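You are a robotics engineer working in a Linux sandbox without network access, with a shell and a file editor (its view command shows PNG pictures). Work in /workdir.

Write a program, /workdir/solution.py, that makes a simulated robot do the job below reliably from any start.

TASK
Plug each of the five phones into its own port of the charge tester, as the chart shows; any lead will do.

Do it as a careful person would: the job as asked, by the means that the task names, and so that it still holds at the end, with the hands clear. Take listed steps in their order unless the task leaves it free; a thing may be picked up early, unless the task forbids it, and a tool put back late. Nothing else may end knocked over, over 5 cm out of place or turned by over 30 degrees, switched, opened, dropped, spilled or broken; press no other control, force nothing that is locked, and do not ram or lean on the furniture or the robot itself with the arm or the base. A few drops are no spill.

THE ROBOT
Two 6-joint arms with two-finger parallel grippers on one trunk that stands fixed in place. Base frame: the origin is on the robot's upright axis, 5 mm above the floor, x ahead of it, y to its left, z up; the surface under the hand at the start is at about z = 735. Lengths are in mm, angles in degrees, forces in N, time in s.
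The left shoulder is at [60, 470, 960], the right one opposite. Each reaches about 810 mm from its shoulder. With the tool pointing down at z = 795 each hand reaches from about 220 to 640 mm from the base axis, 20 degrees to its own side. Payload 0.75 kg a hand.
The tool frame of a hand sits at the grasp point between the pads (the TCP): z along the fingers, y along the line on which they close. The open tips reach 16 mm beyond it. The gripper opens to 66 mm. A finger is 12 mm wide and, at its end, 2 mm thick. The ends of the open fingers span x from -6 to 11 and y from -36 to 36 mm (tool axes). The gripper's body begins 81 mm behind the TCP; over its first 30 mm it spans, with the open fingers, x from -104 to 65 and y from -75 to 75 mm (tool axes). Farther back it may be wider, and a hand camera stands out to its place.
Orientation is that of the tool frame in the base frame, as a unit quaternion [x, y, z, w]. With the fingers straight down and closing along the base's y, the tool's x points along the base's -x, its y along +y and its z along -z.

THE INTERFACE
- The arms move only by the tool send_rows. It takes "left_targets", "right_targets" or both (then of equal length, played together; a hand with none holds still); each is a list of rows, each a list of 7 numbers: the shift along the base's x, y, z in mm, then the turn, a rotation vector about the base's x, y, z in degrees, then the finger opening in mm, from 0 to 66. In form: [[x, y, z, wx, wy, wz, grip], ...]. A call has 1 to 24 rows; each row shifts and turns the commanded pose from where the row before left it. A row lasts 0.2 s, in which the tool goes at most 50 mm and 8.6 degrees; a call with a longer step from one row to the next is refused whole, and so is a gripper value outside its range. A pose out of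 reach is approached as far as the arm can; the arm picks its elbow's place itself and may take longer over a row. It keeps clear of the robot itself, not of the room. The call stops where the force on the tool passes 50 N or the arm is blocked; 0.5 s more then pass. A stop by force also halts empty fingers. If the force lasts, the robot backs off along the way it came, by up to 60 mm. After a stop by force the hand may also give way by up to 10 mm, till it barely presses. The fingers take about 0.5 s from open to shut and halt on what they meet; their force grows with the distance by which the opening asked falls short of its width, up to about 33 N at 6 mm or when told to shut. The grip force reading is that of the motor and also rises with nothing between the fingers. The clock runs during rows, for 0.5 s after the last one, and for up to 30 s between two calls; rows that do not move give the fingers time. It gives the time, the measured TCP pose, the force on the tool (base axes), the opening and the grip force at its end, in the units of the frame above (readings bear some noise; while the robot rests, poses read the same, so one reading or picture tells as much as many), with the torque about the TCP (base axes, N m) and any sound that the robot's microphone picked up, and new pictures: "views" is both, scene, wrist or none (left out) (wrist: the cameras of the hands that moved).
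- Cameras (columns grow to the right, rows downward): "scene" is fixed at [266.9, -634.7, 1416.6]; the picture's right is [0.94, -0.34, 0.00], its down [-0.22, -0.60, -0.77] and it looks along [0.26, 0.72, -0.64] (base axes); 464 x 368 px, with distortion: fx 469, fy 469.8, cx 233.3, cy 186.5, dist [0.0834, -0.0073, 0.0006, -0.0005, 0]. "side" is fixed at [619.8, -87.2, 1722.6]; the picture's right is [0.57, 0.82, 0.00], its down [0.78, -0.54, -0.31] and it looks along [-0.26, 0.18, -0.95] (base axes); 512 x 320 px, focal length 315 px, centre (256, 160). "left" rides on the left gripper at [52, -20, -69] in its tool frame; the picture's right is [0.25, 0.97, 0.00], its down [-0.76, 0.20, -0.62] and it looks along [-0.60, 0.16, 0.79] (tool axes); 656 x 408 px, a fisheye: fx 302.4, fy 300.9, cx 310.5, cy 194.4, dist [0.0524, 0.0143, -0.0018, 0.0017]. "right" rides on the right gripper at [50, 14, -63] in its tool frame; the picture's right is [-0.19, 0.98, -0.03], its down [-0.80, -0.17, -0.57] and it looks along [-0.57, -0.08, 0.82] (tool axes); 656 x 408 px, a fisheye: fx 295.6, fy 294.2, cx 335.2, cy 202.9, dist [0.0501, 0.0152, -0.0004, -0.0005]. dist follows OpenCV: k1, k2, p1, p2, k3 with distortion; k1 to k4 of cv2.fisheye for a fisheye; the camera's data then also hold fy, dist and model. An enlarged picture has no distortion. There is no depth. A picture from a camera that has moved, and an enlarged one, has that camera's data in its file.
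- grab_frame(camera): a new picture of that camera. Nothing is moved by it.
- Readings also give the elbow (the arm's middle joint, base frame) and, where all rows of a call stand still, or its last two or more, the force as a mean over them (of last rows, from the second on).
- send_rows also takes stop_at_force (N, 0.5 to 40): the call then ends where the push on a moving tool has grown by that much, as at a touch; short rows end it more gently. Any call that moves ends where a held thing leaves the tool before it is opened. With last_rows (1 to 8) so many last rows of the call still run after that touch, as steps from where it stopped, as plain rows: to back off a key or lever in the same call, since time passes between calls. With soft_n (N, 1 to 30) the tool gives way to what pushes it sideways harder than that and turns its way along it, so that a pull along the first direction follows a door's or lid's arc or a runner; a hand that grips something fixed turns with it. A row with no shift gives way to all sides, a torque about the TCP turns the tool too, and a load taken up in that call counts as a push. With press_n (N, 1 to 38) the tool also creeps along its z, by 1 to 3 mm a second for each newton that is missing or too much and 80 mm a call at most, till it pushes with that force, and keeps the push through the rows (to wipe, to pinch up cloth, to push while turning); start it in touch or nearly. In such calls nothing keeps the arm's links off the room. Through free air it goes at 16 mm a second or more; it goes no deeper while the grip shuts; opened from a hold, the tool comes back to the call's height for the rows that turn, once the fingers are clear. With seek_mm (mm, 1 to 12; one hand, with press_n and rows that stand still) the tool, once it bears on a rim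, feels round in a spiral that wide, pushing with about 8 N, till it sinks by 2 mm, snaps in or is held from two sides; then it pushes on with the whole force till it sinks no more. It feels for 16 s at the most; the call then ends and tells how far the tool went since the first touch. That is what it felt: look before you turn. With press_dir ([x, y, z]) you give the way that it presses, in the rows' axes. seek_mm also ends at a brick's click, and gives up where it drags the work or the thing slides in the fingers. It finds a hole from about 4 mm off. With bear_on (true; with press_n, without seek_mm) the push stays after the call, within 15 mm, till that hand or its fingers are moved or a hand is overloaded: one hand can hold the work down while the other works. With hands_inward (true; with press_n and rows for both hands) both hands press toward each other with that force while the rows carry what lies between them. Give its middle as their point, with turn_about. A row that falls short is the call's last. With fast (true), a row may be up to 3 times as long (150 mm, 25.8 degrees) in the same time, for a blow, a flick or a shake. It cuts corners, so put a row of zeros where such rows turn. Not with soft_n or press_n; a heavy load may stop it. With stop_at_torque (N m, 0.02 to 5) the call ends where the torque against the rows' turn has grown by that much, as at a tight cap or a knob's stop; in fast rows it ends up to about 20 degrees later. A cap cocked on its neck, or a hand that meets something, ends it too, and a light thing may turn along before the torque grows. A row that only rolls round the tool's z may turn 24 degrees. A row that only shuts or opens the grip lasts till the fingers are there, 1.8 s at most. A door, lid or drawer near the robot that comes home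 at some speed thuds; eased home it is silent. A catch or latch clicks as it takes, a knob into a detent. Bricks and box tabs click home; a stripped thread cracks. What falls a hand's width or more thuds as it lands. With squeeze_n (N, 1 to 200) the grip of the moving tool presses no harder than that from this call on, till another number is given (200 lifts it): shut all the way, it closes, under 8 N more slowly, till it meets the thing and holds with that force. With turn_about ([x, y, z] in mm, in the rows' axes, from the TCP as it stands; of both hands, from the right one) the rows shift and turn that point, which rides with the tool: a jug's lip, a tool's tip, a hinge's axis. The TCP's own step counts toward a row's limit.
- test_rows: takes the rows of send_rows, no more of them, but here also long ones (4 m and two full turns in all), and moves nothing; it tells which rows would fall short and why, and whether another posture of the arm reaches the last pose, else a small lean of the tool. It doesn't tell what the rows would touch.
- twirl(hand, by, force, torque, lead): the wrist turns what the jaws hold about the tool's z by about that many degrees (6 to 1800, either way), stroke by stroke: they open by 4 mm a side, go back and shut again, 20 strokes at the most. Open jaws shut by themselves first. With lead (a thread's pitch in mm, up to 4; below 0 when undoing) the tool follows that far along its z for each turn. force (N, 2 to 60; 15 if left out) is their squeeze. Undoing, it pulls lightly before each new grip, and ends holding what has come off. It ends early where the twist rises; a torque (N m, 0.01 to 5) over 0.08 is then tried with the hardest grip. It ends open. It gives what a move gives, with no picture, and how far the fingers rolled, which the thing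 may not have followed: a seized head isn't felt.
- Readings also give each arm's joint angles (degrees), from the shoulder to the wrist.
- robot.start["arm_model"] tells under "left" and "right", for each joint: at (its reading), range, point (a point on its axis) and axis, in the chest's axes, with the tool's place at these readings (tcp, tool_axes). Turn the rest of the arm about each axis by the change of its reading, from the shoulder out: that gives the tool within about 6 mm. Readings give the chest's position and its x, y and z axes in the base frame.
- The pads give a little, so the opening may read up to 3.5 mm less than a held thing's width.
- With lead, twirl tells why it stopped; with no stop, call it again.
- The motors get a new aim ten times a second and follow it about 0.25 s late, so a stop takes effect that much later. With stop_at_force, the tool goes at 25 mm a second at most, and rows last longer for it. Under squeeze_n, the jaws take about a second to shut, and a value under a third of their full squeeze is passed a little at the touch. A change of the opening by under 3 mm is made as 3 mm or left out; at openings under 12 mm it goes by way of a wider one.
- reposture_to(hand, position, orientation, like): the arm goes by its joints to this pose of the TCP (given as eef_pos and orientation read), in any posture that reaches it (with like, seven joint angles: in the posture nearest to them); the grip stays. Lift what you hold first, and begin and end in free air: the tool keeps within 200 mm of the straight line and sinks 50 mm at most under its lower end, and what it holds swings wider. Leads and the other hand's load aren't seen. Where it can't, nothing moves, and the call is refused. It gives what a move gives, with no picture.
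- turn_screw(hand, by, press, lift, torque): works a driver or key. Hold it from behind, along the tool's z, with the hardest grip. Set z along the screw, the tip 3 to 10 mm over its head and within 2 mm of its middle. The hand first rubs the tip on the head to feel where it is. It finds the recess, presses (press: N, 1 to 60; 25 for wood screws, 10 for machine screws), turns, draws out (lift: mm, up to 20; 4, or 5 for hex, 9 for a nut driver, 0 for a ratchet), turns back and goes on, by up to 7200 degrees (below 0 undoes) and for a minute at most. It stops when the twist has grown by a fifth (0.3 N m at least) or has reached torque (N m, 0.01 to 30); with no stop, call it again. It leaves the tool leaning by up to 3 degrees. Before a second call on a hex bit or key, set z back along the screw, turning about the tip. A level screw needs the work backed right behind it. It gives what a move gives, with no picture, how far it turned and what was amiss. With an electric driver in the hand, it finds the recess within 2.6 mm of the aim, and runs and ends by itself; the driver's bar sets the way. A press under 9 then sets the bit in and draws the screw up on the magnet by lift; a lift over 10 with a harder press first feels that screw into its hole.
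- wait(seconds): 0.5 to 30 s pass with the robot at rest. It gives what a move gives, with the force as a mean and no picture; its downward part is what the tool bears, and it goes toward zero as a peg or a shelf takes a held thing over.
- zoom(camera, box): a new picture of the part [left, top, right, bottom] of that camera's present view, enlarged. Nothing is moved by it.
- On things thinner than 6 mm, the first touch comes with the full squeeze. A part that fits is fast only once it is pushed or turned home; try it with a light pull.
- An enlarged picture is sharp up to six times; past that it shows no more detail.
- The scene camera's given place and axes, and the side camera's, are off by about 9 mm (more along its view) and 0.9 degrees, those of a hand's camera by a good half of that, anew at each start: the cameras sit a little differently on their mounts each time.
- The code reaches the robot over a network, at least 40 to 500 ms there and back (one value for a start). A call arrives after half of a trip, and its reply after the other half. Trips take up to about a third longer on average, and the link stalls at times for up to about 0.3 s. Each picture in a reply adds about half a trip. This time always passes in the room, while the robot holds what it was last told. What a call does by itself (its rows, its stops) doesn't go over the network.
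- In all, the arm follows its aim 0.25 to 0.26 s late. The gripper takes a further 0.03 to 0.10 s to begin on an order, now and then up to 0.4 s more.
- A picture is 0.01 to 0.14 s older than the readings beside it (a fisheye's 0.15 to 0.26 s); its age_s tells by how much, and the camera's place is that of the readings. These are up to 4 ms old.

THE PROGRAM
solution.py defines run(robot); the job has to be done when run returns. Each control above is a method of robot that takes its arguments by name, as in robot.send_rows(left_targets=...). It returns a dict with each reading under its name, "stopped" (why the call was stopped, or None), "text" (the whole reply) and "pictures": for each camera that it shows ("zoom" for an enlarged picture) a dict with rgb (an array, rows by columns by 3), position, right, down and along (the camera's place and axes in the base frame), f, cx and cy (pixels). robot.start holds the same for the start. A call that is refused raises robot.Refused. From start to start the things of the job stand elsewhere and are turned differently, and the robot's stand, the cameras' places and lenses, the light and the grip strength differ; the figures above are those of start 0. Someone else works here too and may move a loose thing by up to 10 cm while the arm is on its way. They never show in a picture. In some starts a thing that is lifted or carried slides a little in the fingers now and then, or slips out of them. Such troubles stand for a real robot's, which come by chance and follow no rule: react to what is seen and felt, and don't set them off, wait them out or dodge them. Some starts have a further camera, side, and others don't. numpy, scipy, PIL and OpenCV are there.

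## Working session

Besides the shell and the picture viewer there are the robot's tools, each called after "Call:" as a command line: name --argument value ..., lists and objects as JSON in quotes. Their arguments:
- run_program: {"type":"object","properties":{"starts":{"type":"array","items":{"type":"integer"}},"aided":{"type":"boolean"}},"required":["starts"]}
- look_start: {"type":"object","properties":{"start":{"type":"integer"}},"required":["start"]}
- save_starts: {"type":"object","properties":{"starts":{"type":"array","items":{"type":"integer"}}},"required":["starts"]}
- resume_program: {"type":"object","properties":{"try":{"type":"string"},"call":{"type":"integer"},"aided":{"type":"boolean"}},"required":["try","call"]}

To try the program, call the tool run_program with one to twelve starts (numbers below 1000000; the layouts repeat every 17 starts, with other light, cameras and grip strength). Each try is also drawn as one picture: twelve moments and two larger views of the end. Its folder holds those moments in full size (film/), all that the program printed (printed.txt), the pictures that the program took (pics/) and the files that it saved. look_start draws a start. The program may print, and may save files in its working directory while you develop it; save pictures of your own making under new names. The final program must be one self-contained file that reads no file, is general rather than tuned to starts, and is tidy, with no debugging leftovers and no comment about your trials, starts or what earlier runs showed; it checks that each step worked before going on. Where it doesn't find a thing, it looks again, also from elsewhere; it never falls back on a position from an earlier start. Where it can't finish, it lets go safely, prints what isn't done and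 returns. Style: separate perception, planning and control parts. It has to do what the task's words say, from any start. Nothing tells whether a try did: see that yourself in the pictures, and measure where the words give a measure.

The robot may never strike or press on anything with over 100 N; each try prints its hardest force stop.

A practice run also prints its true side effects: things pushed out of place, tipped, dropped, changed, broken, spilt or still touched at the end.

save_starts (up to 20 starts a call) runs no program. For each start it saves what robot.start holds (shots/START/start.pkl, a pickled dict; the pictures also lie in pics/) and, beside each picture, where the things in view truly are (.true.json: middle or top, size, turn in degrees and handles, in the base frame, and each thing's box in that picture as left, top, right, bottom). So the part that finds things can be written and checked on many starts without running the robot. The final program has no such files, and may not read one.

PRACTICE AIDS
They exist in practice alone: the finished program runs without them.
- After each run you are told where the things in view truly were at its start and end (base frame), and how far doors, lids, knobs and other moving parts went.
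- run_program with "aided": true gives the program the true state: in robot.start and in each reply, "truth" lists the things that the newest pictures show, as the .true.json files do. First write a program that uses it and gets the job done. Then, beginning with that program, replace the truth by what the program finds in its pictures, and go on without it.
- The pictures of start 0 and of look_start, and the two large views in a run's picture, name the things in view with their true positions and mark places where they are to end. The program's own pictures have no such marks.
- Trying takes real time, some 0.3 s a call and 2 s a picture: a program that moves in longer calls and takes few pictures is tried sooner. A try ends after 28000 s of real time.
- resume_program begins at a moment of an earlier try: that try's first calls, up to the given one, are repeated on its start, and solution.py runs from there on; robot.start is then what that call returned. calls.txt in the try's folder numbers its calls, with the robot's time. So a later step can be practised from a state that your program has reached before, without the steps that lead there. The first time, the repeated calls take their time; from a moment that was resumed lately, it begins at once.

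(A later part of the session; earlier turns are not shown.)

```bash
cd /workdir && cat src/h_handle.py src/i_job.py src/z_run.py
```

```text
# ======================================================================================================================
# Control: handling a plug
# ======================================================================================================================

PAD_GIVE = 1.05
HIDDEN_SEAT = pose((-2, 0, 0))


class Grasp:
    """Takes a plug off the table and keeps track of its pose in the fingers."""

    def __init__(self, arm, rig, pinch):
        self.arm, self.rig, self.pinch, self.plug = arm, rig, pinch, pinch.plug
        self.hold = None

    def sight(self, views, spread):
        if self.pinch.part == "body":
            plug, planned = self.plug, self.pinch.stance
            views.append(self.arm.look(plug.place, 80))
            frame = find_lying_plug(views, plug, spread)
            if frame is None:
                raise NotThere(f"the {plug} is not where it seemed to be")
            plug.frame, plug.measured = frame, True
            change = difference(self.pinch.stance, planned)
            if np.linalg.norm(change[:3]) > 12 or np.linalg.norm(change[3:]) > 18:
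                raise Trouble(f"the {plug} lies otherwise than it seemed to")

    def land(self, parting):
        """Set the open fingers down on the table to either side of the plug.

        To part the cords that hang in their way, they stay shut until they are below them.
        """
        arm, views = self.arm, []
        arm.opening = 0 if parting else self.pinch.opening
        arm.move(raised(self.pinch.landing, 80), raised(self.pinch.landing, 50))
        self.sight(views, [3, 3, 0.5, 2, 2, 4, 0.005])
        glide = Glide(arm, (0, 0, -1))
        glide.back_off(self.pinch.landing, 30)
        glide.advance(self.pinch.landing, -17)
        glide.correct(0.8)
        self.sight(views, [1, 1, 1, 3, 3, 1, 0.005])
        landing = self.pinch.landing
        glide.advance(landing, -6 if parting else -11, rows=3)
        glide.correct(0.5)
        if parting:
            arm.grip(self.pinch.opening)
        glide.advance(landing, 1.2)
        if arm.tool[2, 3] - landing[2, 3] > (self.plug.half[2] + 0.5 if self.pinch.part == "body" else 3):
            raise Trouble(f"a finger did not get down beside the {self.plug}")

    def close(self, tolerance=0.6):
        """Shut the fingers. Their opening tells whether they have the plug, and nothing else with it."""
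        self.arm.grip(0)
        excess = self.arm.width + PAD_GIVE - self.pinch.width
        if not -2 < excess < tolerance:
            other_kind = abs(excess) > 3 and self.pinch.part == "body"
            raise (NotThere if other_kind else Trouble)(f"the fingers closed to {self.arm.width} mm on the {self.plug}")
        seen = inverse(self.arm.tool) @ self.plug.frame
        pitch = -np.degrees(np.arcsin((self.pinch.tool(LEVEL) @ seen)[2, 0]))
        self.hold = inverse(self.pinch.tool(LEVEL)) @ tilted(0, pitch)
        self.hold[[0, 2], 3] = seen[[0, 2], 3]

    def lift(self):
        """Draw the plug out from under whatever hangs over it, and raise it."""
        behind = apply(inverse(self.rig.frame), self.plug.place)[0]
        drawn = pose(-self.rig.frame[:3, 0] * max(behind + 60, 10)) @ self.arm.tool
        self.arm.move(raised(self.arm.tool, 5), raised(drawn, 12), raised(drawn, 58), step=12)

    def take(self, overhung):
        self.land(parting=overhung and self.pinch.part == "cord")
        self.close()
        if self.pinch.part == "body":
            self.lift()

    def check(self, view):
        """See how the plug lies in the fingers now."""
        hold = find_held_plug(view, self.plug, self.hold)
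        if hold is None or self.arm.width < self.pinch.width - 3.5:
            raise Trouble(f"the {self.plug} has slipped in the fingers")
        self.hold = hold

    def lay_down(self, step):
        if self.pinch.part == "body":
            self.arm.move(raised(step.goal, 58), step=18)
            self.arm.move(raised(step.goal, 1.5), step=8)
        else:
            self.arm.move(raised(self.arm.tool, 8), raised(step.goal, 8), raised(step.goal, 4), step=6)
        self.plug.frame = step.rest

    def let_go(self):
        """Open the fingers, widely where nothing lies beside them, and draw them back."""
        arm = self.arm
        if arm.opening == 0:
            aloft = apply(arm.tool, CORNER)[2] > self.rig.table + 25
            arm.grip(28 if aloft else max(arm.width, self.pinch.width) + 7)
        self.hold = None
        back = -arm.tool[:3, 2]
        arm.send([(*back * 8, 0, 0, 0)] * 3 + [(*back * 6 + (0, 0, 12), 0, 0, 0)] * 3 + [np.zeros(6)] * 2)


class Insertion:
    """Finds a socket's mouth with the nose of a held plug, and presses the plug home."""
    OFFSETS = grid(np.arange(-3, 3.1, 0.2), np.arange(-3, 3.1, 0.2))
    CATCH, FORCE_LIMIT = 0.95, 44

    def __init__(self, grasp, socket):
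        self.grasp, self.arm, self.socket = grasp, grasp.arm, socket
        self.mouth, self.stop = socket.frame @ pose((socket.slide, 0, 0)), 0
        self.length = socket.kind.plug.nose[0] * grasp.plug.scale
        self.glide = Glide(self.arm, socket.frame[:3, 0], self.tip[:3, 3])
        self.misses = []

    @property
    def tip(self):
        return self.grasp.hold @ pose((self.socket.kind.plug.reach * self.grasp.plug.scale, 0, 0))

    @property
    def offset(self):
        """Where the nose's tip is, seen from the mouth."""
        return (inverse(self.mouth) @ self.arm.tool @ self.tip)[:3, 3]

    def tool_at(self, *offset):
        return self.mouth @ pose(offset) @ self.socket.entry(self.arm.side) @ inverse(self.tip)

    def lookout(self):
        """The tool's pose from which the camera sees most of the socket between the fingers."""
        rim, fingers = apply(self.mouth, self.socket.kind.rim.lines[0] * 1.5), Fingers(self.arm.width)
        return min((self.tool_at(-15, aside, -self.grasp.pinch.lean / 10) for aside in range(-9, 10)),
                   key=lambda tool: fingers.hide(self.arm.mount[:3, 3], apply(inverse(tool), rim)).sum())

    def sight(self, contact, may_rise):
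        """Measure the plug and the mouth in one picture, or from above if the hand hides the mouth."""
        self.arm.move(self.lookout(), step=10)
        view = self.arm.look(apply(self.arm.tool @ self.grasp.hold, (5, 0, 1)), 60)
        self.grasp.check(view)
        if not self.locate(view, 1.5, contact) and may_rise:
            self.arm.move(self.tool_at(-14, -16 * np.sign(self.arm.mount[1, 3]), 42), step=15)
            self.locate(self.arm.look(self.mouth[:3, 3], 60), 2.5, contact)
            self.arm.move(self.tool_at(-15, 0, 0), step=10)

    def locate(self, view, spread, contact):
        """Put the mouth on its line of sight. A phone may have slid along its rack, and where the tool has had
        contact beside the mouth, that tells best how far ahead it is."""
        fit = find_socket(view, replace(self.socket, frame=self.mouth), self.grasp.plug.scale, spread, 0.45)
        if fit:
            ray = (fit.place - view.eye) / ((fit.place - view.eye) @ self.mouth[:3, 0])
            slid = (self.mouth[2, 3] - fit.place[2]) / ray[2] * (self.socket.kind is SLIM)
            if contact is not None and slid > -0.8:
                felt = (inverse(self.mouth) @ contact @ self.tip)[0, 3]
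                slid += 0.8 * np.clip(felt - 0.4 - slid, -4, 3)
                self.stop = np.clip(apply(inverse(self.socket.frame), fit.place + slid * ray)[0], -3, 3)
            self.mouth[:3, 3] = fit.place + slid * ray * (contact is not None or slid < -1.7)
        return fit is not None

    def catches(self, offset):
        return 1 / (1 + (np.abs(self.OFFSETS - offset).max(1) / self.CATCH) ** 6)

    def touch(self):
        """Set the nose on the spot where the mouth most likely is."""
        odds = (1 + (self.OFFSETS ** 2 / (0.8, 1.4)).sum(1)) ** -3.0
        for miss in self.misses:
            odds *= 1 - 0.85 * self.catches(apply(inverse(self.mouth), miss)[1:])
        target = self.tool_at(0, *max(self.OFFSETS, key=lambda offset: self.catches(offset) @ odds))
        self.glide.back_off(target, 16)
        for distance, share in ((-8, 0.8), (-3.5, 0.5)):
            self.glide.advance(target, distance)
            self.glide.correct(share)
        self.glide.advance(target, 1.5)
        self.misses.append((self.arm.tool @ self.tip)[:3, 3])
        for distance in np.arange(self.slack, 4, -6)[::-1]:
            self.glide.advance(target, distance)
        return target

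    @property
    def slack(self):
        """How far a phone will slide before it meets its stop."""
        return max(0, (inverse(self.mouth) @ self.socket.frame)[0, 3] + self.stop)

    def press(self, target):
        """Push on, the harder the deeper the nose is, until the plug snaps home. Tells whether it did."""
        snaps, effort, bearable, depth = self.arm.heard.count("snap"), 3, 3, self.offset[0]
        with contextlib.suppress(Stopped):
            while self.arm.heard.count("snap") == snaps:
                way = self.slack + self.length - depth
                allowed = min(np.interp(way, (4.3, 6.8), (28, 11)), bearable)
                if effort > allowed + 4 or way < -5 or np.abs(self.offset[1:]).max() > 3.3:
                    break
                force = min(effort, allowed)
                self.glide.advance(target, depth + (2 if effort < 8 else 1), force=force)
                bearable = (force + 3) * self.FORCE_LIMIT / max(self.arm.force, 1) - 3
                gain, depth = self.offset[0] - depth, self.offset[0]
                effort += 5 * (gain < 1.2)
        self.glide.advance(target, self.offset[0])
        return self.arm.heard.count("snap") > snaps

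    def looks_home(self):
        """Whether the nose is deep in the mouth, and not merely pushed back in the fingers."""
        if self.offset[0] > self.slack + self.length - 2:
            self.grasp.check(self.arm.look(apply(self.arm.tool, self.grasp.hold[:3, 3]), 60))
        return self.offset[0] > self.slack + self.length - 2 and np.abs(self.offset[1:]).max() < 2.8

    def carry_out(self):
        """Put the plug in. Tells whether it was heard to snap home."""
        self.arm.move(self.tool_at(-38, 0, 22), raised(self.lookout(), 20), step=18)
        contact = None
        for attempt in range(6):
            self.sight(contact, may_rise=attempt in (0, 3))
            target = self.touch()
            if (snapped := self.press(target)) or self.looks_home():
                return snapped
            contact = self.arm.tool
            self.glide.back_off(target, 4, rows=8)
            self.arm.move(self.tool_at(-12, 0, 0), step=4)
        raise Trouble(f"the {self.grasp.plug} does not go into {self.socket.name}")


def sight_seat(arm, rig, socket):
    """How a plug sits in a socket, or None if the mouth is empty. A hidden plug counts as not quite home."""
    place, scale = apply(socket.frame, (-18, 0, 0)), rig.scale(socket.kind)
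    arm.opening, socket.slide = 66, 0
    face(arm, place, heading_of(socket.frame), 25, 50, 20)
    view = arm.look(place, 70)
    seat = find_seated_plug(view, socket, scale)
    if seat is not None or is_empty(view, socket, scale):
        return seat
    place, views = apply(socket.frame, (-48, 0, -8)), []
    for turn, *stance in ((-30, 25, 90, 12), (12, 55, 80, 20)):
        face(arm, place, heading_of(socket.frame) + arm.side * turn, *stance)
        views.append(arm.look(place, 130))
    seat = find_stray_plug(views, socket, scale)
    if seat is None and socket.kind is SLIM:
        socket.slide = find_slide(views[-1], socket, scale)
    return HIDDEN_SEAT if seat is None and not socket.slide else seat


def press_home(arm, lean, rig, socket, seat):
    """Take hold of a plug that stands out of its socket, set it straight and push it in. Tells whether it snapped."""
    plug = Plug(socket.kind, socket.lead, socket.frame, rig.scale(socket.kind))
    middle = pose((-plug.half[0], 0, 0))
    plug.frame = socket.frame @ seat @ middle
    off = beyond(difference(seat @ middle, middle), (0, 1.5, 1, 12, 8, 14))
    grasp = Grasp(arm, rig, body_pinches(plug, [min(lean, 52 + off[4])])[0])
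    stance = socket.frame @ pose(off[:3]) @ socket.entry(arm.side) @ middle
    tool = raised(grasp.pinch.tool(stance @ pose(turn=off[3:].clip(-MOST_TILT, MOST_TILT))), -1.5)
    arm.opening = grasp.pinch.width + 10
    arm.move(raised(tool, 45), raised(tool, 25))
    try:
        glide = Glide(arm, (0, 0, -1))
        glide.back_off(tool, 30)
        glide.advance(tool, -12)
        glide.correct(0.8)
        glide.advance(tool, 0)
        grasp.close(tolerance=1.5)
        with contextlib.suppress(Trouble):
            grasp.check(arm.look(plug.place, 60))
        insertion = Insertion(grasp, socket)
        arm.move(insertion.tool_at(insertion.offset[0], 0, 0), step=15)
        target = insertion.tool_at(0, 0, 0)
        insertion.glide.back_off(target, -insertion.offset[0])
        return insertion.press(target)
    finally:
        grasp.let_go()


# ======================================================================================================================
# The job
# ======================================================================================================================

class Job:
    MOST_STEPS, MOST_SWEEPS = 45, 12

    def __init__(self, arms):
        self.arms = arms
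        self.rig, colours = survey(arms)
        order = match_colours(sight_chart(arms, self.rig), [colours[phone] for phone in self.rig.phones])
        self.pairs = [(port, self.rig.phones[index]) for port, index in zip(self.rig.ports, order)]
        for port, phone in self.pairs:
            phone.name = f"the phone for {port.name}"
        self.bench = Bench(self.rig)
        self.planner = Planner(arms, self.rig, self.bench, self.pairs)
        self.steps = self.sweeps = 0

    @property
    def empty_sockets(self):
        return [socket for pair in self.pairs for socket in pair if not socket.lead]

    @property
    def popped(self):
        """Whether a plug was heard to come loose."""
        return any("pop" in arm.heard for arm in self.arms)

    def use(self, arm):
        for other in self.arms:
            if other is not arm and not other.parked:
                other.park()
        return arm

    def look_at(self, place, height=270):
        arm = self.use(self.planner.arms_for(place)[0])
        arm.opening = 66
        place = np.r_[place[:2], self.rig.table]
        missing = self.bench.missing_kinds() if self.sweeps > 1 else []
        self.bench.take_in(look_down(arm, place, height, 120), place, missing)

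    def sweep(self):
        """Look over the table before the rig, each time from other places."""
        behind, first, height = ((-85, 10, 290), (-170, 60, 290), (-50, 50, 230), (-130, -40, 240))[self.sweeps % 4]
        self.sweeps += 1
        for across in np.arange(self.rig.span[0] + first, self.rig.span[1] + 60, 120):
            self.look_at(apply(self.rig.frame, (behind, across, 0)), height)
        for plug in self.planner.wishes():
            if plug.merit < 0.42:
                self.look_at(plug.place, 220)

    def next_step(self):
        """The best step, planned on new pictures of the places that it touches."""
        for looks in itertools.count():
            step = self.planner.next_step()
            places = step.places[:3 if looks < 6 else 1] if step else []
            stale = [place for place in places if not self.bench.is_fresh(place)]
            if not stale:
                return step
            self.look_at(stale[0])

    def put_back(self, grasp, socket):
        """Lay a plug that is still in the fingers on a free spot, unless its nose is in the socket."""
        arm, plug = grasp.arm, grasp.plug
        if grasp.hold is not None and arm.width > 6:
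            distance = np.linalg.norm(difference(arm.tool @ grasp.hold, socket.frame)[:3])
            if distance > plug.kind.plug.reach * plug.scale - 3:
                arm.send([(*self.rig.frame[:3, 0] * -3, 0, 0, 0)] * 4 + [(-2, 0, 6, 0, 0, 0)] * 4)
                if step := self.planner.setting_down(arm, grasp.pinch, socket):
                    grasp.lay_down(step)

    def check_seat(self, socket):
        """See whether a plug is home in a socket, and press it home if not. Tells whether all was well at once."""
        for attempt in range(4):
            arm, lean = min(self.planner.servers[socket], key=lambda server: server[0].parked)
            seat = sight_seat(self.use(arm), self.rig, socket)
            socket.home = is_home(seat, socket.presses)
            if seat is not None and (socket.home or attempt == 3):
                return socket.home and attempt == 0
            if seat is None or not self.press(arm, lean, socket, seat):
                break
        socket.lead, socket.presses = None, 0
        del self.bench.hanging[socket]
        return False

    def press(self, arm, lean, socket, seat):
        """Press a plug home. Tells whether the fingers found one."""
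        print(f"Pressing the plug in {socket.name} home.")
        try:
            socket.presses = 2 if press_home(arm, lean, self.rig, socket, seat) else socket.presses + 1
        except Trouble as trouble:
            print(f"Looking anew, since {trouble}.")
            return not (isinstance(trouble, NotThere) and seat is HIDDEN_SEAT)
        finally:
            arm.park()
        return True

    def carry_out(self, step):
        arm, plug, socket = self.use(step.arm), step.pinch.plug, step.socket
        grasp, endangered, offered = Grasp(arm, self.rig, step.pinch), self.planner.endangered(step), False
        self.steps += 1
        self.planner.note(step)
        self.bench.watched.clear()
        try:
            grasp.take(overhung=bool(endangered))
            self.planner.bind(plug.colour, socket)
            if step.goal is None:
                offered = True
                socket.presses = 2 * Insertion(grasp, socket).carry_out()
            else:
                grasp.lay_down(step)
            grasp.let_go()
        except Trouble as trouble:
            print(f"Trying anew, since {trouble}.")
            if isinstance(trouble, NotThere):
                self.bench.mistaken.append(replace(plug))
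            with contextlib.suppress(Trouble):
                self.put_back(grasp, socket)
            with contextlib.suppress(Trouble):
                grasp.let_go()
            arm.park()
        if offered:
            socket.lead, self.bench.hanging[socket] = plug.colour, hanging_course(plug, socket, self.rig.table)
            self.check_seat(socket)
        for other in endangered:
            other.presses = min(other.presses, 1)
            self.check_seat(other)
        if socket.lead:
            self.bench.candidates = [other for other in self.bench.candidates if not other.overlaps(plug)]
        for end in self.bench.loose_plugs():
            if end.colour == plug.colour and not self.bench.is_fresh(end.place):
                self.look_at(end.place)

    def inspect(self):
        """Check every plug that was put in. Tells whether all were home."""
        sockets = sorted((socket for socket in self.rig.sockets if socket.lead), key=lambda socket: socket.frame[1, 3])
        if self.popped:
            for socket in sockets:
                socket.presses = 0
        for arm in self.arms:
            arm.heard = ""
        return all([self.check_seat(socket) for socket in sockets])

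    def go_on(self):
        """Do what comes next. Tells whether the job is done."""
        if not self.empty_sockets or self.popped:
            self.steps += 3
            return self.inspect() and not self.empty_sockets
        all_found = len(self.planner.wishes()) == len(self.empty_sockets)
        if (all_found or self.sweeps >= 2 + self.steps // 6) and (step := self.next_step()):
            self.carry_out(step)
        else:
            self.sweep()
        return False

    def finish(self):
        while self.steps < self.MOST_STEPS and self.sweeps < self.MOST_SWEEPS:
            try:
                if self.go_on():
                    return
            except Trouble as trouble:
                print(f"Looking anew, since {trouble}.")
                self.steps += 1
                self.use(None)


def run(robot):
    arms, job = [Arm(robot, name) for name in ("left", "right")], None
    try:
        for arm in arms:
            arm.park()
        job = Job(arms)
        job.finish()
    except Trouble as trouble:
        print(f"Giving up, since {trouble}.")
    for arm in arms:
        with contextlib.suppress(Trouble):
            arm.opening = max(arm.opening, 30)
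            arm.park()
    undone = [socket.name for pair in job.pairs for socket in pair if not socket.home] if job else ["any socket"]
    print(f"Not done: no plug is home in {', '.join(undone)}." if undone else "All five phones are plugged in.")
```

```bash
cd /workdir && cat src/e_plan.py
```

```text
# ======================================================================================================================
# Planning
# ======================================================================================================================

LEANS, SKEWS = (28, 22, 34, 16, 40, 45, 10), (-15, 15, -26, 26)
BODY_GRIP, MOST_TILT = -3, 38
COVER_COST, HINDRANCE_COST, OUT_OF_REACH_COST, WIDE_FIRST_COST = 8, 6, 5, 10
REPEAT_COST, MOVE_COST, OVERHANG_COST = 2.5, 1.8, 4


def seen_from(frames, points):
    """The x, y and z of some points in each of some frames."""
    return np.moveaxis((points - frames[..., None, :3, 3]) @ frames[..., :3, :3], -1, 0)


def exposure(frames, cord, doubt, lean=LEANS[0]):
    """How surely, from 0 to 1, a cord passes where the fingers would close on plugs in given poses."""
    x, y, z = seen_from(frames, cord)
    rear = -8 - z.clip(0) * np.tan(np.radians(lean + 11))
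    distances = np.hypot(x - np.clip(x, rear, -2), y) - np.interp(z, (0, 10), (4, 10)) - 0.4 * doubt
    return np.clip(1 - distances.min(-1) / doubt, 0, 1)


def meet(lines, others):
    """Whether each of some lines crosses each of some others, seen from above."""
    return np.array([[KDTree(line[:, :2]).query(other[:, :2])[0].min() < 6 for other in others] for line in lines])


def hanging_course(plug, socket, table):
    """Where a plug's cord will hang once it is plugged in."""
    part = np.linspace(0, 1, 25)[:, None]
    start, bend = apply(socket.frame, [(-31, 0, 0), (-75, 0, 0)])
    course = (1 - part) ** 2 * start + 2 * part * (1 - part) * bend + part ** 2 * plug.pivot
    course[:, 2] = table + sag(np.linalg.norm((course - start)[:, :2], axis=1))
    return course


@dataclass(eq=False)
class Pinch:
    """A way of taking a lying plug by its body or cord. The spot is a pose under the fingers, in the plug's frame.

    Fingers that come down with a skew turn the plug by that angle as they close.
    """
    plug: Plug
    part: str
    spot: np.ndarray
    width: float
    lean: float
    skew: float = 0

    def tool(self, frame):
        """The tool's pose while it holds the plug in a given pose."""
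        return frame @ self.spot @ hand_pose((0, 0, 0), 0, self.lean)

    @property
    def breadth(self):
        """The room that the plug takes up between the open fingers."""
        return (self.width + 15 * abs(np.sin(np.radians(self.skew)))) / np.cos(np.radians(self.skew))

    def gaps(self):
        """The free room for the fingers to the left and to the right."""
        x, y, _ = apply(inverse(level((0, 0, 0), self.skew) @ self.spot), self.plug.marks).T
        beside = y[(x > -1.5 - 7 * np.tan(np.radians(self.lean + 11))) & (x < 10.5)]
        return np.array([np.sort(np.r_[np.abs(beside[beside * side > 0]) - self.breadth / 2, [16] * 3])[2]
                         for side in (1, -1)])

    @property
    def leeways(self):
        return np.clip((self.gaps - 2.5) / 2, 1.5, 5)

    @property
    def opening(self):
        return self.breadth + self.leeways.sum()

    @property
    def stance(self):
        """The plug's pose that the hand goes by. A small tilt is left to come right in the grip."""
        plug = self.plug
        if self.part == "cord":
            return plug.flat
        tilts = beyond(np.degrees(np.arcsin(plug.frame[2, [1, 0]])) * (1, -1), (12, 6)).clip(-MOST_TILT, MOST_TILT)
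        place = plug.place if plug.perched else plug.flat[:3, 3]
        return level(place, heading_of(plug.frame)) @ tilted(*tilts) @ level((0, 0, 0), self.skew)

    @property
    def middle(self):
        """The pose between the pads."""
        return raised(self.stance @ self.spot, 4)

    @property
    def landing(self):
        """The tool's pose when the open fingers stand on the table, or just above what the plug rests on."""
        tool = self.tool(self.stance) @ pose((0, self.leeways @ (0.5, -0.5), 0))
        lowest = apply(tool, grid((-2, 8), (-self.opening / 2, self.opening / 2), (16,)))[:, 2].min() - self.plug.table
        return raised(tool, max(-lowest, min(lowest, 2.5)))

    @property
    def risk(self):
        tightness = np.interp(self.gaps - 4 * (self.part == "cord"), (-1, 1.5, 4, 8), (7, 4, 1.5, 0))
        return tightness.sum() + abs(self.skew) / 10 + 6 * (self.part == "body" and self.plug.on_edge)


def body_pinches(plug, leans=LEANS, turns=(0,), alongs=(BODY_GRIP, -7, 0), skews=(0,)):
    return [Pinch(plug, "body", level((along, 0, -plug.half[2]), turn), 2 * plug.half[1], lean, skew)
            for skew, turn, along, lean in itertools.product(skews, turns, alongs, leans)]


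def cord_pinches(plug, index):
    place = (*plug.cord[index, :2], plug.table)
    heading = bearing(plug.cord[index - 2] - plug.cord[index + 1])
    return [Pinch(plug, "cord", inverse(plug.flat) @ level(place, heading + turn), 2 * PlugShape.CORD, lean)
            for turn in (0, 180) for lean in (12, 0, 25, 38)]


def shifts(plug, bench):
    """Ways to lay a plug down before the rig. Its cord turns it, holds it up where it passes over a hanging one, and
    drags a loose other end along on a long way.

    Gives the poses to which it is carried, those in which it comes to rest and how unsure each way is.
    """
    rig = bench.rig
    spots = apply(rig.frame, grid(np.arange(-190, -40, 14.0), np.arange(*rig.span, 12.0), (0,)))
    spots[:, 2] = rig.table + plug.half[2]
    for other in rig.sockets:
        if other.lead == plug.colour:
            spots = spots[np.linalg.norm(spots - other.frame[:3, 3], axis=1) < 330]
    spots, turns = np.repeat(spots, 3, 0), np.tile((0, -20, 20), len(spots))
    before, after = bearing(plug.place - plug.pivot), bearing(spots - plug.pivot)
    headings = after + 0.55 * wrap(heading_of(plug.frame) - before) + 0.12 * wrap(after - before)
    carried, rests = (np.array([*map(level, spots, headings + kept * turns)]) for kept in (1, 0.3))
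    pushed = np.linalg.norm(plug.place - plug.pivot) - np.linalg.norm(spots - plug.pivot, axis=1)
    way = np.linalg.norm(spots - plug.place, axis=1)
    doubts = way / 150 + np.abs(turns) / 40 + pushed.clip(0) / 30 + (20 + 30 * plug.perched - way).clip(0) / 5
    if not rig.holds(plug.colour):
        doubts += (way - 90).clip(0) / 45
    for cord in bench.hanging.values():
        x, y, z = seen_from(rests, cord)
        doubts += np.max((z - 4).clip(0) * (np.abs(y) < 8) * np.interp(x, (-110, -60, -10, 0), (0, 1, 1, 0)), 1) / 4
    return carried, rests, doubts


def tows(plug, spot, rig):
    """Ways to drag a plug by a spot of its cord, in the same form.

    The nearer the spot, the more stiffly it follows. A lead whose other end is plugged in springs back a little.
    """
    grip = (plug.flat @ spot)[:3, 3]
    length, carried, rests, doubts = np.linalg.norm(plug.place - grip), [], [], []
    back = level((0, 0, 0), bearing(grip - plug.place))
    follows = np.array([0.88, np.interp(length, (45, 100), (1, 0.65)), 0]) * (0.75 if rig.holds(plug.colour) else 1)
    for turn, way in itertools.product((0, -30, 30, -55, 55, -80, 80), (28, 40, 55, 75)):
        shift = apply(level((0, 0, 0), turn), (way, 0, 0))
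        place = plug.flat[:3, 3] + apply(back, shift * follows)
        swing = wrap(bearing(place - plug.pivot) - bearing(plug.place - plug.pivot))
        carried.append(pose(apply(back, shift)) @ plug.flat)
        rests.append(level(place, heading_of(plug.frame) + swing * np.interp(length, (45, 90), (1.1, 0))))
        doubts.append(1 + way / 100 + length / 200 + abs(turn) / 200 + 4 * plug.perched)
    return np.array(carried), np.array(rests), np.array(doubts)


class Room:
    """The room that the table, the fronts of the tester and the racks, and the plugs in them leave for a hand."""
    BODY = Solid(grid((-104, 75), (-75, 75), (-75, -200)))
    BULGES = np.vstack([grid((-104, 70), (-35, 35), (-81,)), grid((-25, 25), (-75, 75), (-81,))])
    SEATED_PLUG = grid((-38, -24, -12), (-7, 0, 7), (-4, 4))

    def __init__(self, rig):
        across = np.arange(*rig.span, 6.0)
        fronts = [apply(rig.frame, np.c_[behind, across, rig.table - rig.frame[2, 3] + height])
                  for behind, height in (rig.front(across, part) for part in (0.1, 0.4, 0.65, 1))]
        plugs = [apply(socket.frame, self.SEATED_PLUG) for socket in rig.sockets if socket.lead]
        self.table, self.points = rig.table, np.vstack(fronts + plugs) - grid((0,), (0,), range(0, 45, 7))[:, None]

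    def admits(self, arm, tool, opening=26):
        """Whether an arm gets down to a pose without touching anything with its fingers, gripper or camera."""
        fingers = Solid(np.vstack([grid(xs, (-opening / 2 - thick, opening / 2 + thick), (z,))
                                   for xs, thick, z in (((-2, 8), 2, 16), ((-13, 14), 15, -14), ((-25, 25), 35, -81))]))
        points = apply(inverse(tool), self.points)
        return (min(fingers.distance(points).min(), self.BODY.distance(points).min()) > 2
                and apply(tool, self.BULGES)[:, 2].min() > self.table + 5 and arm.model.reaches(raised(tool, 80), tool))


class Crossings:
    """Tells how much each loose plug, once it is plugged in, would hinder each of the others.

    Its cord will hang over some of them, and pushes the other end of its own lead ahead, perhaps under the rig. A wide
    plug also hinders the slim one of its own lead, which is lighter and is dragged and rolled over by the cord.
    """

    def __init__(self, wishes, rig, cover):
        self.plugs, self.rig, self.cover, self.others = list(wishes), rig, cover, 1 - np.eye(len(wishes))
        self.frames = np.array([plug.flat for plug in wishes])
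        self.courses = np.array([hanging_course(plug, socket, rig.table) for plug, socket in wishes.items()])
        self.present = np.vstack([self.harms(plug, plug.flat[None]) for plug in wishes])
        mouths = np.array([socket.frame @ pose((-25, 0, -20)) for socket in wishes.values()])
        ways = np.linspace(self.frames[:, :3, 3], (mouths @ pose((-30, 0, 0)))[:, :3, 3], 30, axis=1)
        hooks = meet(self.courses, [plug.cord for plug in wishes]) * (0.8 + 1.5 * meet(self.courses, ways))
        self.hindrances = (self.present.T + (exposure(mouths, self.courses[:, None], 10) + hooks) * self.others).sum(1)
        self.hindrances += np.linalg.norm(ways[:, -1] - ways[:, 0], axis=1) / 200
        self.hindrances += [(plug.kind is WIDE) * (1 if rig.holds(plug.colour, SLIM) else WIDE_FIRST_COST)
                            for plug in wishes]

    def harms(self, plug, frames):
        """For each of some poses of a plug, the harm done to it by plugging in each of the others."""
        index = self.plugs.index(plug)
        pushers = np.array([other.colour == plug.colour and other.kind is SLIM for other in self.plugs])
        pushed = frames @ pose((38 * (pushers @ self.others[index]), 0, 0))
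        nearness = np.interp(apply(inverse(self.rig.frame), frames[:, :3, 3])[:, 0], (-55, -25), (0, OVERHANG_COST))
        buried = nearness + (self.cover(pushed, doubt=18) - self.cover(frames, doubt=18)).clip(0) / 2
        return ((HINDRANCE_COST + 1.5 * self.cover(plug.flat)) * exposure(frames[:, None], self.courses, 18)
                + 2 * exposure(pushed[:, None], self.courses, 25) + np.outer(buried, pushers)) * self.others[index]

    def outlook(self, prices, remoteness, plug, rests, awkwardness):
        """What the next plugging would cost with a plug in each of some other poses, and what harm it does there.

        A plug that is out of reach may stay so, if it is only moved out of the way.
        """
        index, harms = self.plugs.index(plug), self.harms(plug, rests)
        costs = prices + self.hindrances + harms - self.present[index]
        worsening = awkwardness - np.nan_to_num(prices[index], posinf=0).clip(max=3)
        costs += worsening.clip(0, (awkwardness - remoteness).clip(0) + MOVE_COST)[:, None]
        costs[:, index] = awkwardness + self.hindrances[index]
        cords = np.linspace(rests[:, :3, 3], plug.pivot, 25, axis=1)
        return costs.min(1) + harms.sum(1) / 5 + 3 * exposure(self.frames, cords[:, None], 14) @ self.others[index]


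@dataclass
class Step:
    """Take a plug and plug it into its socket, or, given a goal for the tool, bring it to rest in a better pose."""
    cost: float
    arm: object
    pinch: Pinch
    socket: Socket
    goal: np.ndarray = None
    rest: np.ndarray = None

    @property
    def places(self):
        frames = (self.pinch.plug.flat, self.pinch.plug.flat @ self.pinch.spot, self.rest)
        return [frame[:3, 3] for frame in frames if frame is not None]


class Planner:
    def __init__(self, arms, rig, bench, pairs):
        self.arms, self.rig, self.bench, self.pairs = arms, rig, bench, pairs
        self.room = Room(rig)
        self.servers = {socket: self.find_servers(socket) for socket in rig.sockets}
        self.tried, self.moves, self.bound = collections.defaultdict(list), collections.Counter(), {}

    def find_servers(self, socket):
        """Each (arm, lean) with which a plug gets into a socket."""
        for socket.skew in range(6):
            servers = [(arm, lean) for arm in self.arms for lean in LEANS if arm.model.reaches(
                *(socket.frame @ socket.entry(arm.side) @ hand_pose((x, 0, -4), 0, lean) for x in (-45, -12)))]
            if servers:
                break
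        return servers

    def arms_for(self, place):
        return sorted(self.arms, key=lambda arm: -arm.side * place[1])

    def bind(self, colour, socket):
        self.bound[colour] = next(pair for pair in self.pairs if socket in pair)

    def wishes(self):
        """The socket for each loose plug. Leads that are not yet bound to a phone go to one that lies near."""
        plugs, leads = self.bench.loose_plugs(), dict(self.bound)
        colours = sorted({plug.colour for plug in plugs} - set(leads))
        pairs = [pair for pair in self.pairs if pair not in leads.values()]

        def way(colour, phone):
            ends = [plug for plug in plugs if plug.colour == colour]
            middle = np.mean([plug.cord[0] for plug in ends], 0)
            return np.sum((middle - phone.frame[:3, 3]) ** 2) - 1e6 * sum(plug.merit for plug in ends)

        costs = np.reshape([way(colour, phone) for colour in colours for _, phone in pairs], (len(colours), len(pairs)))
        leads.update({colours[i]: pairs[j] for i, j in zip(*linear_sum_assignment(costs))})
        return {plug: socket for plug in plugs for socket in leads.get(plug.colour, ()) if socket.kind is plug.kind}

    def note(self, step):
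        """Remember a step, so that it is tried in another way if it comes to nothing."""
        name = str(step.pinch.plug)
        self.tried[name].append((step.places[1], step.arm, step.pinch.lean, step.goal is None))
        self.moves[name] += step.goal is not None

    def cover(self, frames, lean=LEANS[0], doubt=10):
        """The risk that the fingers catch a hanging cord along with plugs in given poses."""
        exposures = (exposure(frames, cord, doubt, lean) for cord in self.bench.hanging.values())
        return COVER_COST * sum(exposures, np.zeros(frames.shape[:-2]))

    def endangered(self, step):
        """The sockets whose cords the fingers may touch in a step."""
        pinch = step.pinch
        spots = np.array([pinch.middle, pinch.middle if step.rest is None else step.rest @ pinch.spot])
        return [socket for socket, cord in self.bench.hanging.items() if exposure(spots, cord, 12, pinch.lean).any()]

    def price(self, pinch):
        """The risk of a pinch. A wrong cord in the fingers is worst where their opening would not tell of it."""
        plug, middle = pinch.plug, pinch.middle
        crossing = sum(exposure(middle, other.cord, 6) for other in self.bench.loose_plugs() if other is not plug)
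        repeats = sum(np.linalg.norm(place - middle[:3, 3]) < 14 for place, *_ in self.tried[str(plug)])
        cover = self.cover(middle, pinch.lean, 10 + pinch.breadth - pinch.width)
        return pinch.risk + cover * (1 if pinch.part == "cord" else 0.75) + 2 * crossing + REPEAT_COST * repeats

    def dragging(self, pinch, places):
        """The risk of carrying a plug to some places: a hanging cord that is caught with it would be torn out."""
        ways = np.linalg.norm(places - pinch.plug.place, axis=-1)
        return self.cover(pinch.middle, pinch.lean) * np.interp(ways, (50, 150), (0, 1.4))

    def sweeping(self, pinch, frames):
        """The risk of towing a plug to some poses: the fingers sweep along any hanging cord that they meet."""
        ways = np.linalg.norm((frames - pinch.plug.flat)[:, :3, 3], axis=1)
        covers = self.cover(np.linspace(pinch.plug.flat, frames, 6)[1:] @ pinch.spot @ pose((0, 0, 8)), 0)
        return np.maximum.accumulate(covers).mean(0) * ways / 28

    def takers(self, pinches, servers=None):
        """Each (price, arm, pinch) that can be carried out, the safest first."""
        before = [how for _, *how in self.tried[str(pinches[0].plug)]]
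        strained = {arm: lean for arm, lean in sorted(servers or (), key=lambda server: -server[1])}
        offers = []
        for pinch in pinches:
            price = self.price(pinch)
            for arm in self.arms_for(pinch.plug.place):
                if servers is None or (arm, pinch.lean) in servers:
                    extra = before.count([arm, pinch.lean, bool(servers)]) + (strained.get(arm) == pinch.lean)
                    offers.append((price + extra, arm, pinch))
        for price, arm, pinch in sorted(offers, key=lambda offer: round(2 * offer[0])):
            if self.room.admits(arm, pinch.landing, pinch.opening):
                yield price, arm, pinch

    def servers_at(self, rest, socket):
        """Those of a socket's servers that can take a plug in a given pose."""
        return (server for server in self.servers[socket]
                if self.room.admits(server[0], rest @ hand_pose((BODY_GRIP, 0, -4), 0, server[1])))

    def plugging(self, plug, socket):
        """The step that plugs a plug in, or None if no arm can take it as it has to hold it."""
        pinches = body_pinches(plug) + body_pinches(plug, alongs=[BODY_GRIP], skews=SKEWS)
        for price, arm, pinch in self.takers(pinches, self.servers[socket]):
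            return Step(price + self.dragging(pinch, socket.frame[:3, 3]), arm, pinch, socket)
        return None

    def remoteness(self, frames, socket):
        """How far poses of a plug are from the easy reach of the arms that serve its socket."""
        excess = np.min([arm.model.span(frames @ hand_pose((BODY_GRIP, 0, -4), 0, lean)) - arm.model.stretch
                         for arm, lean in self.servers[socket]], 0)
        return np.interp(excess, (-65, -45, -15, 400), (0, 0.7, OUT_OF_REACH_COST, OUT_OF_REACH_COST + 16))

    def awkwardness(self, plug, socket, rests):
        """How hard it would be to plug a plug in from each of some poses."""
        marks = self.bench.marks[(plug.off_cord(self.bench.marks) > 6)
                                 & (np.abs(apply(inverse(plug.flat), self.bench.marks) / (26, 14, 99)).max(1) > 1)]
        axes = rests[:, None, :3, 3] + rests[:, None, :3, 0] * np.array([[-12], [0], [8]])
        room = KDTree(marks).query(axes)[0].min(1)
        askew = np.abs(wrap(bearing(rests[:, :, 0]) - heading_of(self.rig.frame))) - 50
        cramped = TrueArm.NEAREST_TO_TRUNK[0] + 90 - rests[:, 0, 3]
        return (np.interp(room, (9, 16, 28), (5, 1.5, 0)) + askew.clip(0) / 30 + cramped.clip(0) / 15
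                + self.cover(rests) + self.remoteness(rests, socket))

    def best_way(self, takers, socket, carried, rests, costs, limit=np.inf):
        """The cheapest of some ways to move a plug that can be carried out, or None if none is below a limit."""
        best = None
        for index in np.argsort(costs):
            for price, arm, pinch in takers:
                cost = costs[index] + price
                if cost < limit and self.room.admits(arm, goal := pinch.tool(carried[index])):
                    if not any(self.servers_at(rests[index], socket)):
                        cost += 3 + max(OUT_OF_REACH_COST - self.remoteness(rests[index], socket), 0)
                    if cost < limit:
                        best, limit = Step(cost, arm, pinch, socket, goal, rests[index]), cost
                    break
        return best

    def movings(self, plug, socket, outlook, limit):
        """Steps that bring a plug to a better pose, by its body or by its cord."""
        spots = sorted((cord_pinches(plug, index) for index in (range(11, 20) if plug.perched else range(2, 16))),
                       key=lambda pinches: self.price(pinches[0]) + np.linalg.norm(pinches[0].spot[:3, 3]) / 100)
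        for pinches in [body_pinches(plug, (22, 10, 34, 0, 42), (0, 180))] + spots[:5:2]:
            takers = list(itertools.islice(self.takers(pinches), 7))
            if takers and takers[0][0] < limit:
                pinch = takers[0][2]
                if pinch.part == "cord":
                    carried, rests, costs = tows(plug, pinch.spot, self.rig)
                    costs += self.sweeping(pinch, carried)
                else:
                    carried, rests, costs = shifts(plug, self.bench)
                    costs += self.dragging(pinch, rests[:, :3, 3])
                costs += outlook(plug, rests, self.awkwardness(plug, socket, rests))
                if step := self.best_way(takers, socket, carried, rests, costs, limit):
                    limit = step.cost
                    yield step

    def setting_down(self, arm, pinch, socket):
        """The step that lays a held plug on a free spot, or None."""
        carried, rests, doubts = shifts(pinch.plug, self.bench)
        costs = doubts + self.awkwardness(pinch.plug, socket, rests)
        return self.best_way([(0, arm, pinch)], socket, carried, rests, costs)

    def next_step(self):
        """Plug in what is safe to take and hinders no other plug. A plug that no arm can plug in from where it lies is
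        moved while there is room; others are only moved where that makes the very next plugging much easier."""
        wishes = self.wishes()
        if not wishes:
            return None
        self.room, crossings = Room(self.rig), Crossings(wishes, self.rig, self.cover)
        direct = [self.plugging(plug, socket) for plug, socket in wishes.items()]
        doubts = np.interp([plug.merit for plug in wishes], (0.3, 0.4), (4, 0))
        prices = np.array([step.cost if step else np.inf for step in direct]) + doubts
        steps = [replace(step, cost=cost) for step, cost in zip(direct, prices + crossings.hindrances) if step]
        for (plug, socket), plugging, doubt in zip(wishes.items(), direct, doubts):
            extra = doubt + MOVE_COST * (self.moves[str(plug)] + 1 if plugging else self.moves[str(plug)] / 3 - 1)
            limit = min([np.inf] + [step.cost for step in steps]) - extra
            if limit > 0.8:
                outlook = functools.partial(crossings.outlook, prices, self.remoteness(plug.flat, socket))
                steps += [replace(step, cost=step.cost + extra) for step in self.movings(plug, socket, outlook, limit)]
        return min(steps, key=lambda step: step.cost + 0.3 * (not self.bench.is_fresh(step.places[0])), default=None)
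```

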